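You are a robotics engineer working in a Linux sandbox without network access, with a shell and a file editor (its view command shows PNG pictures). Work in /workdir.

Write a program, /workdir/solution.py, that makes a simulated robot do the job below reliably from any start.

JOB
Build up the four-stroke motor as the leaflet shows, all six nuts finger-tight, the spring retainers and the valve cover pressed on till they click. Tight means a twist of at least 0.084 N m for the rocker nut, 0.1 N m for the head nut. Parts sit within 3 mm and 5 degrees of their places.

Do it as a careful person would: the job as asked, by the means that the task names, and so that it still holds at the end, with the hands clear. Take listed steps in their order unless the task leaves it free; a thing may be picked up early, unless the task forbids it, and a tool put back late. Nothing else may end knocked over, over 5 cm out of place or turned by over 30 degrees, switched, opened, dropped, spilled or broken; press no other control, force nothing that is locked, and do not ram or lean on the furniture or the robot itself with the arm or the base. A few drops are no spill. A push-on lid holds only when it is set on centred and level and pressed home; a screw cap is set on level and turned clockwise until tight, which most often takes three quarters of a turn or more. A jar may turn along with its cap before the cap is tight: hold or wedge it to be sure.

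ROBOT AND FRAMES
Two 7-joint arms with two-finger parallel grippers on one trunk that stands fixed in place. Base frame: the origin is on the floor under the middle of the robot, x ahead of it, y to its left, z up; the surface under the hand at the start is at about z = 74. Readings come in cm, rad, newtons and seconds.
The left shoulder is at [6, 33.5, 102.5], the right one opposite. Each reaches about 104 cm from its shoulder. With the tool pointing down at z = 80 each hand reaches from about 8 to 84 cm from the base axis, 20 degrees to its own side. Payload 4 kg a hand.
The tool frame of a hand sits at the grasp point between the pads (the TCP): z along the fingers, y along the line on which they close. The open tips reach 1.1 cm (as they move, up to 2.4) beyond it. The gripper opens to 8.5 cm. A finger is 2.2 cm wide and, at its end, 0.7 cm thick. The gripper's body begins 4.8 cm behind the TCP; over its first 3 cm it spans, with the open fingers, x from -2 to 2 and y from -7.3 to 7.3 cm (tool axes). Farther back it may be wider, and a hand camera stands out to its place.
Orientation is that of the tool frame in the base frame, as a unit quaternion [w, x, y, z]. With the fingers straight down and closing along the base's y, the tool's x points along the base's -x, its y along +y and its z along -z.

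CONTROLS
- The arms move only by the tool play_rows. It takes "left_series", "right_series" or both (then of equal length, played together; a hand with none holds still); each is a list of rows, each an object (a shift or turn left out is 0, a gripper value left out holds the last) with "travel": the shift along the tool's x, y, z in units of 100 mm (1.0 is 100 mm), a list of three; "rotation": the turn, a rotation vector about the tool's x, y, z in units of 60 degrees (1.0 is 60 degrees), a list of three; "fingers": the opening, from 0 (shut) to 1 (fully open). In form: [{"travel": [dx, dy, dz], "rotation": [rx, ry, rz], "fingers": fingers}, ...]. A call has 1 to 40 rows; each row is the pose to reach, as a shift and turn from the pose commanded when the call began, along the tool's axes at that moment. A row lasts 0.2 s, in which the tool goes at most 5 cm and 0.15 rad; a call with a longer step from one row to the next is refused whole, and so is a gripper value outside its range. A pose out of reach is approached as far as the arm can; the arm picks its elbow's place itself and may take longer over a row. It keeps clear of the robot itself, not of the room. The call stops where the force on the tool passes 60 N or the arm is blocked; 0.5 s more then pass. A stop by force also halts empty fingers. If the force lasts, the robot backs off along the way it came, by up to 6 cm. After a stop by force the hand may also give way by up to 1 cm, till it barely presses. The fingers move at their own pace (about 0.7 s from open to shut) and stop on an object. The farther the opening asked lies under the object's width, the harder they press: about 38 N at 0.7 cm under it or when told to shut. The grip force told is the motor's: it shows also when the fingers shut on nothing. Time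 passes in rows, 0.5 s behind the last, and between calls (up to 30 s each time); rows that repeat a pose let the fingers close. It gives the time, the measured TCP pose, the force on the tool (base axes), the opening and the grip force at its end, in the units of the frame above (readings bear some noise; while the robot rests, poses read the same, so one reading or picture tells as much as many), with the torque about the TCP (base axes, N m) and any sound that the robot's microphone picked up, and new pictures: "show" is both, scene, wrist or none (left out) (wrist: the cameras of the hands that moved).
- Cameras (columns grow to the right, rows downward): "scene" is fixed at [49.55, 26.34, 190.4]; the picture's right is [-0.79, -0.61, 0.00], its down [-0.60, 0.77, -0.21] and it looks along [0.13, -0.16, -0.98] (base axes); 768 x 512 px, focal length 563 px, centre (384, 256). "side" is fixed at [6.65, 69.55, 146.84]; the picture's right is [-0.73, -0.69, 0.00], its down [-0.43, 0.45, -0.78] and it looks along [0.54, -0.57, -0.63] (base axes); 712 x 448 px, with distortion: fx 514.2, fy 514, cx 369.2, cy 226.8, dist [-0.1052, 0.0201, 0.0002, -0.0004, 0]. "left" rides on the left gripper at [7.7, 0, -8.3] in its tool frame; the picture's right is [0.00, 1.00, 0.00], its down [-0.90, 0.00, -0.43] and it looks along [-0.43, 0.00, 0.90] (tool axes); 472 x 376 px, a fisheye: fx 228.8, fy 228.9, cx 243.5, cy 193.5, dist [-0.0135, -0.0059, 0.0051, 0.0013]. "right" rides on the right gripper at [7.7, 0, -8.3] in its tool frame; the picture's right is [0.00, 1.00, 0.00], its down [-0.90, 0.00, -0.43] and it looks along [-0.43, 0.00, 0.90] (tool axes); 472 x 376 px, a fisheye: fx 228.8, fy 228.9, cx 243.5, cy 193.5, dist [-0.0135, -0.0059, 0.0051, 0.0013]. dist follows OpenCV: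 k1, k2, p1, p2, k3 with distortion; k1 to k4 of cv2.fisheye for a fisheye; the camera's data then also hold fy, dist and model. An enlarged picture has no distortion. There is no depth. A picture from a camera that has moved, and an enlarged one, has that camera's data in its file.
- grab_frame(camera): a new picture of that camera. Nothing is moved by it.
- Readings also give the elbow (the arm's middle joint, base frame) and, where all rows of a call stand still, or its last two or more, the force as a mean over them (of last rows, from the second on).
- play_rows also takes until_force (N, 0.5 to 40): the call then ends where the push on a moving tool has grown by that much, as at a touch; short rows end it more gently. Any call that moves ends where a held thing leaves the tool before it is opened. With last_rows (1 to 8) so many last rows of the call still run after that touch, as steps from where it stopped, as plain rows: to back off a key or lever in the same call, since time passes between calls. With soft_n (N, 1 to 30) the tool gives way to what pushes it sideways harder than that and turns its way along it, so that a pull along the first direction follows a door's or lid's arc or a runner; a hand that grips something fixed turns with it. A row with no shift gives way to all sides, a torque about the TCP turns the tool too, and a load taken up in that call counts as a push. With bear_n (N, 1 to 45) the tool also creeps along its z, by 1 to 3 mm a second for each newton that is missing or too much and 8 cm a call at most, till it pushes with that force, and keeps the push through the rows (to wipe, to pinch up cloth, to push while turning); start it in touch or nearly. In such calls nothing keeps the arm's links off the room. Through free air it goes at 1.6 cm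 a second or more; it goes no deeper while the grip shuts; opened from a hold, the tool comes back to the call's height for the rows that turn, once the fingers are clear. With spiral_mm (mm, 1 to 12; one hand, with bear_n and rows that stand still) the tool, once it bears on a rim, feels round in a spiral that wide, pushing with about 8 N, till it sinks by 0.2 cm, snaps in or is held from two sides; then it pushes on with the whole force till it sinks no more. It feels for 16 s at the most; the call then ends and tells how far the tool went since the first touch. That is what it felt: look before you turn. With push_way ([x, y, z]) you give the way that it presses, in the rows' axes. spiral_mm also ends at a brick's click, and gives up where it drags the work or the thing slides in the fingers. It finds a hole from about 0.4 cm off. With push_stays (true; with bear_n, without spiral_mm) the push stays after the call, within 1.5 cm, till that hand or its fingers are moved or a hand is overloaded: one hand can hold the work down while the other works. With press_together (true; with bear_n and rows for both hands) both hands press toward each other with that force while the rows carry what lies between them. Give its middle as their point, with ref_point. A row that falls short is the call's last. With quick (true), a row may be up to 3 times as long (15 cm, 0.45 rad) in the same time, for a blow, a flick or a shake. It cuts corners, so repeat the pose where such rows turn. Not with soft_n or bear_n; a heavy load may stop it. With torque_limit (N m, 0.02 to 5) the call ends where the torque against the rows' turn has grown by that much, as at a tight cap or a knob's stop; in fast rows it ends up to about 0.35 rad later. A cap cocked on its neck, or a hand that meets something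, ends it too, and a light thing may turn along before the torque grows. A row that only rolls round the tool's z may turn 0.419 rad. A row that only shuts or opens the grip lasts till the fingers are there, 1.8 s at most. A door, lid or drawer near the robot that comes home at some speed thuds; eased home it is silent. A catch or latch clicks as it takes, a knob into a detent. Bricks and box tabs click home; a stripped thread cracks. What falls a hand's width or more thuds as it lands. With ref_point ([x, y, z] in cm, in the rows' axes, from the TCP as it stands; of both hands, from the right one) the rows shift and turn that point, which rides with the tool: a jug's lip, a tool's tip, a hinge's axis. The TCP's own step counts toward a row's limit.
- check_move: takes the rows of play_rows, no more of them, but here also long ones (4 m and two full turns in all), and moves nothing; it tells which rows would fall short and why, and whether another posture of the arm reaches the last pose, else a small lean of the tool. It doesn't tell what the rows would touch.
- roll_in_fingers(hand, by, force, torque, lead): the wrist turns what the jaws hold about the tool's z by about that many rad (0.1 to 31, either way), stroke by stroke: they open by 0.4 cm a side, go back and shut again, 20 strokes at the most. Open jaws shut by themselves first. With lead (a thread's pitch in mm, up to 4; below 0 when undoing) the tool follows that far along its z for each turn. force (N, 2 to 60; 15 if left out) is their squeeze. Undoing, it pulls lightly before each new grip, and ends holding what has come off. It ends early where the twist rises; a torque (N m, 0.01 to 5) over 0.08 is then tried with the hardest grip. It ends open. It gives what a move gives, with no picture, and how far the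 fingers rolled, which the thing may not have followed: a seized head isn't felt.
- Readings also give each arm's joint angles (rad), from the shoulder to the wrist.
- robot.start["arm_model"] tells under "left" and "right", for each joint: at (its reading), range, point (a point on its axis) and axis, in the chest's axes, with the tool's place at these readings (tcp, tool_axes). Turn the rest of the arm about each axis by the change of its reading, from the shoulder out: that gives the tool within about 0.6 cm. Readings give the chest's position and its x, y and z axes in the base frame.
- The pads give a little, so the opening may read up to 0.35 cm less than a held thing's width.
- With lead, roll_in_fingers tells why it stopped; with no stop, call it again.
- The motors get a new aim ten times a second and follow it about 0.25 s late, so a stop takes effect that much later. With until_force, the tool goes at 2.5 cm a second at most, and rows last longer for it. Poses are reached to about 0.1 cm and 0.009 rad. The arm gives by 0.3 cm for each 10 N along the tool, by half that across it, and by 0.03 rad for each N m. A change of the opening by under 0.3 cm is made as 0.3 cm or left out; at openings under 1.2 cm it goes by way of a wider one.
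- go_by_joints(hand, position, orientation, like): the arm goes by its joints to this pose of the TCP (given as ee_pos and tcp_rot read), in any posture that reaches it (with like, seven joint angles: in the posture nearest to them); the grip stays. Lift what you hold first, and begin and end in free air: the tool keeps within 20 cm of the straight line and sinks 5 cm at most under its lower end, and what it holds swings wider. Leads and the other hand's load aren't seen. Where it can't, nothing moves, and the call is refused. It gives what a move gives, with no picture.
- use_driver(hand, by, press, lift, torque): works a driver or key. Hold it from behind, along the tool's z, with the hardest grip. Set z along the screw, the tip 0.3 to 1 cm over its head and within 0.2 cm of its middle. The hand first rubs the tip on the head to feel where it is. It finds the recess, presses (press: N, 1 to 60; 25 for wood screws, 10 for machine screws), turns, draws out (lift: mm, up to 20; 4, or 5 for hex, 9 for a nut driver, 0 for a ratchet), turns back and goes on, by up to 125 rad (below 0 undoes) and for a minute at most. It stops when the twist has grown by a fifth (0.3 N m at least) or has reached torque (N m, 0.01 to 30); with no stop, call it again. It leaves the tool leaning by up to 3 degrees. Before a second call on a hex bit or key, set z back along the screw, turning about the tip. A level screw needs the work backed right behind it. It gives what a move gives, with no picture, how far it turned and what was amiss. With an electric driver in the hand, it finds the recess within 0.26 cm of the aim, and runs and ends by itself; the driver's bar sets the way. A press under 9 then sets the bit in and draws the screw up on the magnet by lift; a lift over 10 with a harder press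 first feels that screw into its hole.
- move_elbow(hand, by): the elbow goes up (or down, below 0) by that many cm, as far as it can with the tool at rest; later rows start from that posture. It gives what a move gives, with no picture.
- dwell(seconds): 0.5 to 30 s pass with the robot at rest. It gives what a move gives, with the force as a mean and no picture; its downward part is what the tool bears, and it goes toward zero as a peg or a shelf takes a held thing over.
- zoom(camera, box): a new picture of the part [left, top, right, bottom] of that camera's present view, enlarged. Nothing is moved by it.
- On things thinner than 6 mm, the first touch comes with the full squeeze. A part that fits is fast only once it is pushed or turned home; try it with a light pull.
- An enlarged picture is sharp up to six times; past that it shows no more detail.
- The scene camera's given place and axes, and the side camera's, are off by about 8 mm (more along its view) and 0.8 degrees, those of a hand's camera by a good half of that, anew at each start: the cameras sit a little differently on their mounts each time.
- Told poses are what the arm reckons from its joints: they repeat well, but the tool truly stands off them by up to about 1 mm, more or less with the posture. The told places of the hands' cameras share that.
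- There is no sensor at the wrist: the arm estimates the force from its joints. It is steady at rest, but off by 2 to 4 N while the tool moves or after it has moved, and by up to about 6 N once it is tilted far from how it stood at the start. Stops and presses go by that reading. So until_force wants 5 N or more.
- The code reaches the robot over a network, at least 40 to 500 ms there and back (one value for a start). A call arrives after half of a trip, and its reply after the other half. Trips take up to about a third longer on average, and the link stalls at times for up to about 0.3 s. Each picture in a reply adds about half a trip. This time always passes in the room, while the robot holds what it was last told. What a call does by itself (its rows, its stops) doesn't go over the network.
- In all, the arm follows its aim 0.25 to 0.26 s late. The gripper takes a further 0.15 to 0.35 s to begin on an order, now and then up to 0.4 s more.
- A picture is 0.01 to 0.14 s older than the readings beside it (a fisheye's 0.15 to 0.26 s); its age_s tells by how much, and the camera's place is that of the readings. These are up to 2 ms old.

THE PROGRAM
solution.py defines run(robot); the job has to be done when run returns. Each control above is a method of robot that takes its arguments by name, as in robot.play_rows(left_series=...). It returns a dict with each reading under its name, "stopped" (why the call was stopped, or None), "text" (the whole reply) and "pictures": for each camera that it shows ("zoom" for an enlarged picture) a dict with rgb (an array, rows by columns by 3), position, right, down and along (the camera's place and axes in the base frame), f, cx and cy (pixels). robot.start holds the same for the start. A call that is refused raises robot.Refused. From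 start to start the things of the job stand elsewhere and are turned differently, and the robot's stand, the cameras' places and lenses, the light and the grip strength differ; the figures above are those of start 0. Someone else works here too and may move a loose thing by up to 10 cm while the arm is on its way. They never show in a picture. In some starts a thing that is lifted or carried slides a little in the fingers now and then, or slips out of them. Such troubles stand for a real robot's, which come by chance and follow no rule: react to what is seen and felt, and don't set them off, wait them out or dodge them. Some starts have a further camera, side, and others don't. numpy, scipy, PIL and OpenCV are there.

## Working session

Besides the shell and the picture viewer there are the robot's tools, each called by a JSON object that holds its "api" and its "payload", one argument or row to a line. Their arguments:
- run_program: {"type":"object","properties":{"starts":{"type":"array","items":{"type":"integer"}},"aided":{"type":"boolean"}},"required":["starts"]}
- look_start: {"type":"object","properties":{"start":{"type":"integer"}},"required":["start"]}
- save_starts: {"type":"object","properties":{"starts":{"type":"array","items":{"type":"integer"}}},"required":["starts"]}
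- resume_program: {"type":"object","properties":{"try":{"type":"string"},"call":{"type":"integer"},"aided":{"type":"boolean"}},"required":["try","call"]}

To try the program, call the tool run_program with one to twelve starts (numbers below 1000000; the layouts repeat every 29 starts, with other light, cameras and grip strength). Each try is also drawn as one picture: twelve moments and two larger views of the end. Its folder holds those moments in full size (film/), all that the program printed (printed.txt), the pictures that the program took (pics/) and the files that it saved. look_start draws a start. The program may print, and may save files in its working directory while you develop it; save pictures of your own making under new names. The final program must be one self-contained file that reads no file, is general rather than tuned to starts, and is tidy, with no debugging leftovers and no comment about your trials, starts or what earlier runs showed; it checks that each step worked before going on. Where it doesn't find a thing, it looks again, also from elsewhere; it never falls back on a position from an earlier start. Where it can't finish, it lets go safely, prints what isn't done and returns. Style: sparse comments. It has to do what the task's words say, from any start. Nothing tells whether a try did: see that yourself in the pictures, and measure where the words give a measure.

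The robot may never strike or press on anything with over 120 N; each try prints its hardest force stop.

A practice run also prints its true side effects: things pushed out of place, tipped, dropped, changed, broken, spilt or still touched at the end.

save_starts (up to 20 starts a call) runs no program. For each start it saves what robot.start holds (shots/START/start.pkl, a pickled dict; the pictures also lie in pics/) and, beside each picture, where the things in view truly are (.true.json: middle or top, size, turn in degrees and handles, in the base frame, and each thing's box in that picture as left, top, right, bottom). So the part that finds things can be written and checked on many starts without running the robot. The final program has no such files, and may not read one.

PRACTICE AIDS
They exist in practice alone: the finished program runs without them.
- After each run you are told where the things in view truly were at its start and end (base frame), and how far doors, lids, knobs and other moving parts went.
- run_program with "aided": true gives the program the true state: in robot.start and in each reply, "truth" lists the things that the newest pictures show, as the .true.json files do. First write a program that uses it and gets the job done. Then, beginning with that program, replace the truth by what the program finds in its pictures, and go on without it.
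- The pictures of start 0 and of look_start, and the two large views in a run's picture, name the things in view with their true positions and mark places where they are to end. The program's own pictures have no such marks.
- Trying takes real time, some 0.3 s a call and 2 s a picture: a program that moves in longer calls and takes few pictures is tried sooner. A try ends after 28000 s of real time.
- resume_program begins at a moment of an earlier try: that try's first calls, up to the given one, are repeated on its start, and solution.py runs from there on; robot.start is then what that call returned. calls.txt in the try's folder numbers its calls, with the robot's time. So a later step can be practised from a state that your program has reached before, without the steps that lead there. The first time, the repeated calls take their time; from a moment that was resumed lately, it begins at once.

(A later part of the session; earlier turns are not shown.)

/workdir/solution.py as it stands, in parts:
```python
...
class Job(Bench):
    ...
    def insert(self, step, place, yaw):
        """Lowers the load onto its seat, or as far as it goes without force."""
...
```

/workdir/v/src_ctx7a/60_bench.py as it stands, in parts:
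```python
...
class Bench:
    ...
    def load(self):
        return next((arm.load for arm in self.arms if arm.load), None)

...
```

```bash
cd /workdir; python - <<'EOF'
import pickle,glob,numpy as np,collections
from scipy.spatial.transform import Rotation as Ro
np.set_printoptions(precision=2,suppress=True,linewidth=200)
S=collections.defaultdict(list)
for f in sorted(glob.glob('runs/032_start*/meta.pkl')):
    s=int(f.split('start')[1].split('/')[0])
    for m in pickle.load(open(f,'rb')):
        d=m['after'][0]-m['before'][0]; r=np.degrees(Ro.from_matrix(m['after'][1]@m['before'][1].T).as_rotvec())
        S[m['tag'],m['kind']].append((m['q'],np.hypot(*d[:2]),d[2],np.hypot(*r[:2]),abs(r[2]),s,m['n']))
for k in sorted(S):
    a=np.array(S[k]); o=np.argsort(a[:,0])
    print(k,len(a),'q',a[o[:3],0],'med %.2f'%np.median(a[:,0]),[f'{a[i,5]:.0f}:{a[i,6]:.0f}' for i in o[:2]],'xy',np.sort(a[:,1])[-2:],'z %.2f..%.2f'%(a[:,2].min(),a[:,2].max()),'tilt',np.sort(a[:,3])[-2:].round(1),'yaw %.1f'%a[:,4].max())
EOF
```

```text
('bottom', 'cover') 9 q [0.77 0.79 0.79] med 0.80 ['38:966', '46:881'] xy [0.06 0.07] z -0.02..0.02 tilt [0.4 0.5] yaw 0.3
('bottom', 'gasket') 12 q [0.74 0.75 0.76] med 0.77 ['51:193', '42:152'] xy [0.05 0.06] z -0.01..0.06 tilt [0.4 0.6] yaw 0.4
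('bottom', 'guide plate') 11 q [0.75 0.77 0.78] med 0.80 ['48:465', '42:521'] xy [0.05 0.08] z -0.07..0.03 tilt [1.2 1.7] yaw 0.5
('bottom', 'head') 12 q [0.57 0.61 0.61] med 0.64 ['51:233', '32:230'] xy [0.06 0.07] z -0.04..0.04 tilt [0.3 0.6] yaw 0.3
('bottom', 'head nut') 45 q [0.56 0.59 0.6 ] med 0.68 ['51:409', '48:332'] xy [0.07 0.08] z -0.08..0.03 tilt [1.4 2.1] yaw 0.2
('bottom', 'push rod') 19 q [-0.08 -0.04  0.  ] med 0.22 ['29:620', '32:588'] xy [1.21 1.22] z -0.62..0.30 tilt [6.9 7. ] yaw 0.1
('bottom', 'retainer') 22 q [0.83 0.84 0.84] med 0.86 ['36:606', '29:714'] xy [0.04 0.04] z -0.02..0.04 tilt [0.4 0.6] yaw 0.0
('bottom', 'rocker') 22 q [0.68 0.69 0.72] med 0.75 ['36:656', '36:634'] xy [0.04 0.06] z -0.07..0.02 tilt [0.8 0.8] yaw 0.6
('bottom', 'rocker nut') 18 q [0.67 0.67 0.7 ] med 0.72 ['36:707', '57:824'] xy [0.09 0.18] z -0.13..0.07 tilt [3.1 3.2] yaw 0.2
('bottom', 'spring') 22 q [0.45 0.5  0.53] med 0.60 ['41:525', '54:1457'] xy [0.06 0.17] z -0.06..0.02 tilt [1.1 4.8] yaw 0.0
('check', 'cover') 9 q [0.8  0.81 0.81] med 0.82 ['36:863', '29:986'] xy [0.07 0.08] z -0.16..-0.05 tilt [0.3 0.4] yaw 0.5
('check', 'gasket') 12 q [0.8  0.82 0.83] med 0.84 ['29:164', '41:156'] xy [0.09 0.1 ] z -0.01..0.21 tilt [0.4 0.5] yaw 0.6
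('check', 'guide plate') 11 q [0.8  0.81 0.81] med 0.87 ['32:568', '42:525'] xy [0.07 0.11] z -0.24..0.01 tilt [0.2 0.3] yaw 0.8
('check', 'head') 12 q [0.64 0.67 0.67] med 0.70 ['51:237', '32:234'] xy [0.09 0.09] z -0.13..0.03 tilt [0.2 0.3] yaw 0.4
('check', 'head nut') 44 q [0.62 0.65 0.68] med 0.74 ['29:466', '48:256'] xy [0.17 0.17] z -0.17..0.14 tilt [0.2 0.2] yaw 39.7
('check', 'push rod') 19 q [0.5  0.53 0.57] med 0.66 ['36:514', '29:602'] xy [0.05 0.06] z -0.21..0.11 tilt [0.3 0.4] yaw 0.0
('check', 'retainer') 22 q [0.79 0.8  0.81] med 0.84 ['51:1652', '41:593'] xy [0.05 0.06] z -0.05..0.05 tilt [0.1 0.1] yaw 0.0
('check', 'rocker') 22 q [0.77 0.77 0.79] med 0.81 ['46:749', '48:669'] xy [0.08 0.08] z -0.12..0.02 tilt [0.2 0.2] yaw 1.0
('check', 'rocker nut') 16 q [0.73 0.77 0.77] med 0.81 ['42:800', '32:914'] xy [0.15 0.16] z -0.08..0.18 tilt [0.2 0.2] yaw 51.0
('check', 'spring') 22 q [0.81 0.82 0.82] med 0.84 ['57:634', '42:594'] xy [0.08 0.1 ] z -0.13..0.06 tilt [0.2 0.2] yaw 0.0
('gauge', 'cover') 9 q [0.78 0.78 0.79] med 0.79 ['38:960', '51:1930'] xy [0.13 0.17] z -0.65..-0.02 tilt [0.6 1.5] yaw 0.4
('gauge', 'gasket') 12 q [0.81 0.82 0.82] med 0.84 ['51:187', '29:154'] xy [0.16 0.29] z -0.19..0.04 tilt [0.7 1.9] yaw 2.7
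('gauge', 'guide plate') 12 q [0.8 0.8 0.8] med 0.82 ['42:515', '46:487'] xy [0.09 0.1 ] z -0.26..0.01 tilt [1.4 2. ] yaw 0.5
('gauge', 'head') 13 q [0.59 0.59 0.6 ] med 0.64 ['46:201', '51:227'] xy [0.09 0.1 ] z -0.58..0.07 tilt [0.6 0.7] yaw 0.5
('gauge', 'head nut') 56 q [0.36 0.43 0.45] med 0.65 ['51:402', '51:250'] xy [0.09 0.1 ] z -0.08..0.12 tilt [3.8 4.2] yaw 0.2
('gauge', 'push rod') 19 q [0.63 0.64 0.65] med 0.74 ['41:474', '36:481'] xy [0.24 0.29] z -0.10..0.12 tilt [1.4 1.4] yaw 0.0
('gauge', 'retainer') 31 q [0.69 0.69 0.69] med 0.80 ['29:192', '51:645'] xy [0.04 0.04] z -0.04..0.06 tilt [1.  1.2] yaw 0.0
('gauge', 'rocker') 27 q [0.56 0.75 0.77] med 0.79 ['38:184', '46:721'] xy [0.07 0.07] z -0.15..0.07 tilt [1.1 1.3] yaw 0.8
('gauge', 'rocker nut') 47 q [0.23 0.4  0.45] med 0.75 ['38:218', '51:1859'] xy [0.09 0.11] z -0.32..0.40 tilt [2.9 5.2] yaw 0.4
('gauge', 'spring') 28 q [0.77 0.77 0.78] med 0.80 ['42:584', '51:1614'] xy [0.07 0.09] z -0.10..0.10 tilt [1.2 1.6] yaw 0.0
('locate', 'cover') 9 q [0.76 0.77 0.78] med 0.78 ['57:1012', '29:961'] xy [0.19 0.38] z -0.00..-0.00 tilt [0. 0.] yaw 0.2
('locate', 'gasket') 13 q [0.86 0.86 0.86] med 0.87 ['29:147', '32:141'] xy [0.2  0.41] z -0.00..0.00 tilt [0. 0.] yaw 0.3
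('locate', 'guide plate') 13 q [-1.    0.75  0.76] med 0.80 ['51:543', '41:442'] xy [0.31 0.38] z -0.00..0.00 tilt [0. 0.] yaw 0.5
('locate', 'head') 12 q [0.62 0.62 0.64] med 0.67 ['29:221', '51:220'] xy [0.21 0.32] z -0.00..0.00 tilt [0. 0.] yaw 0.4
('locate', 'head nut') 60 q [-1.   -1.    0.52] med 0.71 ['32:375', '57:181'] xy [0.34 0.39] z -0.00..0.00 tilt [0. 0.] yaw 16.6
('locate', 'push rod') 21 q [-1.    0.31  0.44] med 0.60 ['51:596', '29:583'] xy [0.25 0.25] z -0.00..0.00 tilt [2.8 2.9] yaw 0.5
('locate', 'retainer') 34 q [0.71 0.71 0.73] med 0.80 ['41:570', '36:593'] xy [0.31 0.41] z -0.00..0.00 tilt [0. 0.] yaw 0.0
('locate', 'rocker') 28 q [0.74 0.76 0.76] med 0.84 ['38:177', '29:169'] xy [0.33 0.37] z -0.00..0.00 tilt [0. 0.] yaw 3.3
('locate', 'rocker nut') 49 q [0.68 0.7  0.7 ] med 0.78 ['36:663', '29:875'] xy [0.37 0.56] z -0.00..0.00 tilt [0. 0.] yaw 3.7
('locate', 'rod holder') 21 q [0.51 0.55 0.56] med 0.68 ['54:855', '54:892'] xy [0.26 0.28] z -0.00..0.00 tilt [0. 0.] yaw 0.5
('locate', 'spring') 29 q [-1.    0.83  0.83] med 0.87 ['54:1412', '46:544'] xy [0.26 0.54] z -0.00..0.00 tilt [0. 0.] yaw 0.0
('sight', 'block') 25 q [0.67 0.69 0.7 ] med 0.80 ['48:162', '36:195'] xy [0.16 0.25] z -0.00..0.00 tilt [0. 0.] yaw 0.4
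('sight', 'guide plate') 19 q [0.76 0.76 0.77] med 0.84 ['29:613', '36:503'] xy [0.27 0.33] z -0.00..0.00 tilt [0. 0.] yaw 0.4
('sight', 'head') 149 q [0.48 0.52 0.55] med 0.68 ['36:225', '46:352'] xy [0.29 0.38] z -0.00..0.00 tilt [0. 0.] yaw 0.5
```

```bash
cd /workdir
python - <<'EOF'
import sys; sys.path.insert(0,'dev')
from mv import *
S=pickle.load(open('runs/006_start0/shots.pkl','rb'))
for i in (57,58,59): print({k:(v if not hasattr(v,'shape') or v.size<10 else v.shape) for k,v in S[i].items()})
EOF
grep -n -B3 -A12 "gripper" runs/006_start0/solution.py | tail -40
```

```text
{'position': array([ 33.97, -10.93, 101.71]), 'right': array([-0.01,  1.  ,  0.05]), 'down': array([ 0.89, -0.01,  0.46]), 'along': array([ 0.46,  0.05, -0.89]), 'f': 727.2, 'cx': 243.8, 'cy': 27.5, 'age_s': 0.193, 'rgb': (472, 472, 3), 'tag': 'fingersR', 'p': array([ 41.97, -10.46,  93.72]), 'R': array([[-1.  , -0.01,  0.04],
       [-0.01,  1.  ,  0.05],
       [-0.04,  0.05, -1.  ]]), 'q': array([ 0.1 ,  0.42, -0.6 ,  1.79,  0.26,  0.95,  2.35]), 'side': 'right', 'w': 0.0, 'box': [177, 185, 306, 315], 'truth': None}
{'position': array([ 41.76, -16.57,  91.14]), 'right': array([-0.74,  0.55,  0.4 ]), 'down': array([0.6 , 0.26, 0.76]), 'along': array([ 0.31,  0.8 , -0.52]), 'f': 223.2, 'cx': -6.7, 'cy': -6.7, 'age_s': 0.177, 'rgb': (472, 472, 3), 'tag': 'gripper', 'p': array([47.19, -7.15, 88.12]), 'R': array([[-0.68, -0.74,  0.03],
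       [-0.57,  0.55,  0.61],
       [-0.46,  0.4 , -0.79]]), 'q': array([-0.56,  1.03, -1.29,  1.92,  0.72,  0.57,  3.05]), 'side': 'right', 'w': 8.52, 'box': [250, 255, 464, 376], 'truth': None}
{'position': array([ 41.68, -16.49,  91.14]), 'right': array([-0.74,  0.55,  0.4 ]), 'down': array([0.6 , 0.26, 0.76]), 'along': array([ 0.31,  0.8 , -0.52]), 'f': 222.7, 'cx': -5.7, 'cy': -5.7, 'age_s': 0.188, 'rgb': (472, 472, 3), 'tag': 'gripper', 'p': array([47.13, -7.06, 88.1 ]), 'R': array([[-0.68, -0.74,  0.03],
       [-0.57,  0.55,  0.61],
       [-0.46,  0.4 , -0.79]]), 'q': array([-0.56,  1.02, -1.29,  1.92,  0.72,  0.57,  3.05]), 'side': 'right', 'w': 8.52, 'box': [249, 255, 463, 376], 'truth': None}
86-        for w in (8.5,5,2,0):
87-            Rr.move(w=w,hold=3); Rr.look(Rr.p+[0,0,-1],5.5 if w>4 else 3.5,'fingersR')
88-        Rr.move(w=8.5)
89:        # look at the left gripper from the side
90-        L.move([50,12,95],down(1.5708)); L.move(R=down(3.14))
91-        Rr.move([50,-12,92],down(0.4)); Rr.move(R=Rx(0.6)@down(0.8)); 
92-        for yaw in (3.14,1.57):
93:            L.move(R=down(yaw)); Rr.move(); Rr.look([50,12,102],16,'gripper')
94-        for k in range(12):
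95-            d=A([[.03,0,0],[.03,0,0],[.03,0,0],[.03,0,0],[0,.05,0],[0,.05,0],[0,.05,0],[0,0,-.3],[0,0,-.3],[0,0,-.3],[-.1,0,0],[0,-.1,0]][k]); L.move(L.cp+d)
96-    finally: dump()
```

```bash
cd /workdir; for s in 32 46 51 54 57; do for n in $(grep -n "NOT TAKEN" runs/032_start$s/log.txt | cut -d: -f1); do echo "== $s"; m=$(head -$n runs/032_start$s/log.txt | grep -n " TAKE " | tail -1 | cut -d: -f1); sed -n "${m},${n}p" runs/032_start$s/log.txt | grep -E "TAKE |locate|STOCK|until_force|g[012]\.[0-9] " | sed -E 's/ +/ /g; s/ball.*block\([0-9,-]*\)[0-9.]*//' | cut -c1-330; tail -n +$n runs/032_start$s/log.txt | grep -m1 " TAKE " | cut -c1-100; done; done; grep -h -A1 "RAKE " runs/032_*/log.txt | grep -v RAKED | grep -v "push rod" | head -20 | cut -c1-200
```

```text
== 32
[158 184s] TAKE retainer [74.3 2.06 74.37] q0.80 left SHIFT cost 16.0 risk 12.5 grip 0 slant 7 4 forced 6 roll -2.4 0.1
[162 193s] locate retainer q 0.8 d(base) [0. 0. 0.] d(tool) [0. 0. 0.] r(tool) [0. 0. 0.] at [74.3 2.06 74. ] TRUE spring retainer [ 0.2 -0.16 0.03] y122.0 t0 [74.0, 74.7]
[164 197s] . l 6 {'until_force': 8} [74.13 1.78 76.84] e [-0.02 0.03 0.11] F [-0.2 2.1 3.9] M-0.20 w 3.09 0.1 q7 -2.3 
[165 198s] . l 1 g1.3 [74.18 1.67 77.12] e [ 0.03 -0.08 0.39] F [-0.1 1.4 6.3] M-0.28 w 1.29 0.4 q7 -2.3 
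[193 228s] STOCK  head(55,34)0.76 cover(70,49)0.84 guide plate(55,49)0.86 rod holder(72,-19)0.76 peg stand(74,-35)0.75 spring(57,-2)0.89 spring(61,-2)0.89 rocker(72,-3)0.83 rocker(70,-29)0.82 retainer(58,9)0.81 head nut(64,-14)0.69 head nut(53,-10)0.66 head nut(64,23)0.64 head nut(70,2)0.62 rocker nut(83,-28)0.59 rocker nut(66,-
[193 228s] TAKE retainer [57.64  8.72 74.37] q0.81 left SHIFT cost 3.6 risk 1.0 grip 0 slant 2 2 for
== 32
[372 760s] TAKE head nut [64.1 22.96 74.8 ] q0.64 left SHIFT cost 4.5 risk 1.0 grip 0 slant 20 20 forced 0 roll -1.3 0.1
[373 770s] . l 30 g2.8 [64.1 23.17 79.8 ] e [ 0.01 0.06 -0.08] F [ 0. -0.3 1.9] M-0.08 w 2.79 0.0 q7 -1.1 
[375 771s] locate head nut q -1 d(base) [0. 0. 0.] d(tool) [0. 0. 0.] r(tool) [0. 0. 0.] at [64.1 22.96 74. ] TRUE head nut [-3.5 4.34 -0. ] y-56.0 t0 [74.0, 75.6]
[399 792s] STOCK  cover(70,49)0.84 guide plate(55,49)0.86 rod holder(72,-19)0.76 peg stand(74,-35)0.75 spring(57,-2)0.89 spring(61,-2)0.89 rocker(72,-3)0.83 rocker(70,-29)0.82 head nut(70,2)0.62 rocker nut(83,-28)0.59 rocker nut(66,-19)0.54 push rod(72,-21)0.76 push rod(71,-16)0.76 retainer(74,2)0.76 retainer(46,-0)0.82 head nut
[399 792s] TAKE head nut [60.39 27.48 74.8 ] q0.68 left final cost 0.6 risk 0.0 grip 0 slant 0 0 for
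== 46
[627 1546s] TAKE retainer [72.31 3.69 74.37] q0.66 left SHIFT cost 14.5 risk 10.0 grip 0 slant 6 0 forced 6 roll 2.6 -0.0
[630 1554s] locate retainer q 0.82 d(base) [0.2 0.1 0. ] d(tool) [-0.21 0.07 -0.01] r(tool) [-0. -0. -0.] at [72.5 3.79 74. ] TRUE spring retainer [-0.1 -0.09 0.03] y-46.0 t0 [74.0, 74.7]
[662 1596s] TAKE retainer [66.88  1.6  74.37] q0.72 left final cost 2.3 risk 0.0 grip 0 slant 0 0 fo
== 51
[540 1272s] TAKE guide plate [45.5 1.33 74.85] q0.78 right final cost 3.8 risk 0.0 grip 0 slant 6 6 forced 0 roll 0.9 -1.1
[541 1277s] . r 11 g1.6 [45.53 1.8 79.51] e [ 0.04 -0.03 -0.03] F [ 0.2 -1.4 0.7] M0.14 w 1.61 0.1 q7 -0.6 
[543 1278s] locate guide plate q -1 d(base) [0. 0. 0.] d(tool) [0. 0. 0.] r(tool) [0. 0. 0.] at [45.59 2.58 74. ] TRUE rocker nut [-2.5 -5.43 -0.25] y-1.0 t90 [74.0, 75.3]
[571 1315s] STOCK  cover(55,24)0.81 peg stand(69,-50)0.81 rod holder(72,-27)0.71 spring(71,-43)0.89 spring(63,9)0.87 rocker(54,-38)0.85 retainer(65,-31)0.81 rocker(60,-24)0.81 retainer(46,-40)0.80 rocker nut(43,-4)0.59 rocker nut(69,8)0.41 push rod(72,-30)0.71 push rod(72,-25)0.71 guide plate(42,7)0.75 MISSING []
[571 1315s] TAKE guide plate [42.15  7.07 74.85] q0.75 right final cost 3.4 risk 0.0 grip 0 slant 0 
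== 51
[592 1356s] TAKE push rod [ 72.46 -25.13 80.15] q0.71 right final cost 5.2 risk 1.0 grip 0 slant 4 4 forced 0 roll -2.6 0.2
[593 1362s] . r 13 g2.2 [ 71.96 -24.93 89.39] e [-0.05 -0.01 -0. ] F [ 0.5 0.3 -0.6] M-0.09 w 2.21 0.0 q7 2.6 
[595 1363s] locate rod holder q 0.66 d(base) [ 0.01 -0.02 0. ] d(tool) [-0.01 -0.01 -0. ] r(tool) [-0. 0. 0.2] at [ 72.25 -27.49 74. ] TRUE push rod [-0.35 -2.31 4.3 ] y-96.0 t2 [74.6, 85.7]
[596 1363s] locate push rod q -1 d(base) [ 0.02 -0.02 0. ] d(tool) [-0.02 -0.01 -0. ] r(tool) [-0. 0. 0.2] at [ 72.48 -25.15 74.6 ] TRUE push rod [ 0.02 0.25 -0.05] y-96.0 t2 [74.6, 85.7]
[620 1392s] STOCK  cover(55,24)0.81 peg stand(69,-50)0.81 spring(71,-43)0.89 spring(63,9)0.87 rocker(54,-38)0.85 retainer(65,-31)0.81 rocker(60,-24)0.81 retainer(46,-40)0.80 rocker nut(43,-4)0.59 rocker nut(69,8)0.41 rod holder(72,-27)0.75 push rod(77,-36)0.55 push rod(91,-21)0.43 MISSING []
[620 1392s] TAKE spring [ 71.45 -43.27  75.2 ] q0.89 right SHIFT cost 0.6 risk 0.0 grip 0 slant 2 2 
== 54
[1407 1814s] TAKE spring [54.73 -5.42 75.2 ] q0.90 left final cost 1.7 risk 0.0 grip 0 slant 4 4 forced 0 roll 0.0 0.0
[1412 1845s] locate spring q -1 d(base) [0. 0. 0.] d(tool) [0. 0. 0.] r(tool) [0. 0. 0.] at [54.73 -5.42 74. ] TRUE spring retainer [-1.13 5.52 -0.8 ] y-145.0 t0 [74.0, 74.7]
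[1438 1868s] STOCK  cover(61,52)0.84 peg stand(69,-35)0.73 rod holder(70,-16)0.55 spring(44,-18)0.89 rocker(41,8)0.84 retainer(53,0)0.82 rocker nut(45,-2)0.58 retainer(36,-4)0.84 push rod(77,-18)0.53 rocker(36,18)0.86 rocker nut(52,-14)0.70 head nut(59,-55)0.37 spring(57,0)0.90 MISSING []
[1438 1868s] TAKE spring [ 43.94 -17.97  75.2 ] q0.89 left final cost 1.7 risk 0.0 grip 0 slant 4 4 
== 57
[176 200s] TAKE head nut [78.1 3.71 74.8 ] q0.66 left SHIFT cost 6.0 risk 3.8 grip 0 slant 11 9 forced 21 roll -0.9 -0.0
[179 215s] . l 24 g2.8 [77.97 4.18 79.82] e [-0.04 -0.02 0.04] F [-0.3 -0.6 0.2] M0.18 w 2.85 0.0 q7 -0.9 
[181 216s] locate head nut q -1 d(base) [0. 0. 0.] d(tool) [0. 0. 0.] r(tool) [0. 0. 0.] at [78.1 3.71 74. ] TRUE rocker nut [-1. -4.41 -0.2 ] y-51.0 t90 [74.0, 75.3]
[207 240s] STOCK  head(41,20)0.68 cover(72,37)0.84 guide plate(50,41)0.80 peg stand(74,-45)0.67 rod holder(72,-30)0.63 spring(58,-7)0.91 spring(42,-18)0.90 retainer(84,-41)0.83 rocker(53,-31)0.81 retainer(48,-1)0.79 head nut(47,7)0.65 head nut(55,-24)0.62 head nut(77,-15)0.60 rocker nut(65,-11)0.58 rocker nut(77,-1)0.51 push rod
[207 240s] TAKE rocker nut [77.12 -0.51 74.65] q0.51 left SHIFT cost 10.5 risk 8.1 grip 2 slant 18 0
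== 57
[207 240s] TAKE rocker nut [77.12 -0.51 74.65] q0.51 left SHIFT cost 10.5 risk 8.1 grip 2 slant 18 0 forced 27 roll -0.6 0.1
[213 258s] locate rocker nut q 0.8 d(base) [ 0.04 -0.1 0. ] d(tool) [0.01 0.1 0.03] r(tool) [ 0. 0.5 -1.6] at [77.74 -1.35 74.65] TRUE rocker nut [-0.04 -0.07 -0.05] y-51.0 t90 [74.0, 75.3]
[215 262s] . l 7 {'until_force': 8} [76.87 -0.07 77.01] e [-0.06 0. -0.01] F [-0.3 -0.1 0.4] M-0.02 w 3.25 0.0 q7 -0.7 
[216 263s] . l 1 g1.4 [76.89 -0.08 77.17] e [-0.04 -0.01 0.15] F [-0.4 0.1 2.9] M-0.07 w 1.36 1.0 q7 -0.7 
[244 287s] STOCK  head(41,20)0.68 cover(72,37)0.84 guide plate(50,41)0.80 peg stand(74,-45)0.67 rod holder(72,-30)0.63 spring(58,-7)0.91 spring(42,-18)0.90 retainer(84,-41)0.83 rocker(53,-31)0.81 retainer(48,-1)0.79 head nut(47,7)0.65 head nut(55,-24)0.62 head nut(77,-15)0.60 rocker nut(65,-11)0.58 push rod(73,-32)0.63 push rod(
[249 300s] TAKE head [41.12 20.02 77.75] q0.68 left final cost 1.9 risk 0.0 grip 1 slant 0 0 forced 
[686 1489s] RAKE retainer [74.5   2.04 74.37]
[687 1493s]    . l 14  g0.0 [74.95  1.53 78.97] e [-0.1  -0.05 -0.06] F [ 1.3 -0.7 -0.3] M0.05 w 0.0 27.4 q7 0.2 
--
[719 1536s] RAKE retainer [63.22 -2.11 74.37]
[720 1544s]    . r 17   [ 39.98 -46.04 105.71] e [-0.02 -0.04 -0.29] F [0.2 0.7 1. ] M0.11 w 8.52 0.1 q7 0.4 
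--
[630 1554s] RAKE retainer [72.5   3.79 74.37]
[631 1560s]    . l 21  g0.0 [72.74  4.18 79.11] e [ 0.04 -0.04  0.03] F [-1.4  0.9  1.7] M-0.11 w 0.0 21.4 q7 0.2 
--
--
--
--
--
--
--
--
--
--
--
--
```

```bash
cd /workdir; wc -l src/*.py
```

```text
  117 src/10_geom.py
  289 src/15_shape.py
  105 src/17_kinds.py
  141 src/20_view.py
   71 src/25_fit.py
  122 src/27_detect.py
  207 src/30_arm.py
   82 src/40_terrain.py
  158 src/50_plan.py
  270 src/60_bench.py
  312 src/70_job.py
 1874 total
```

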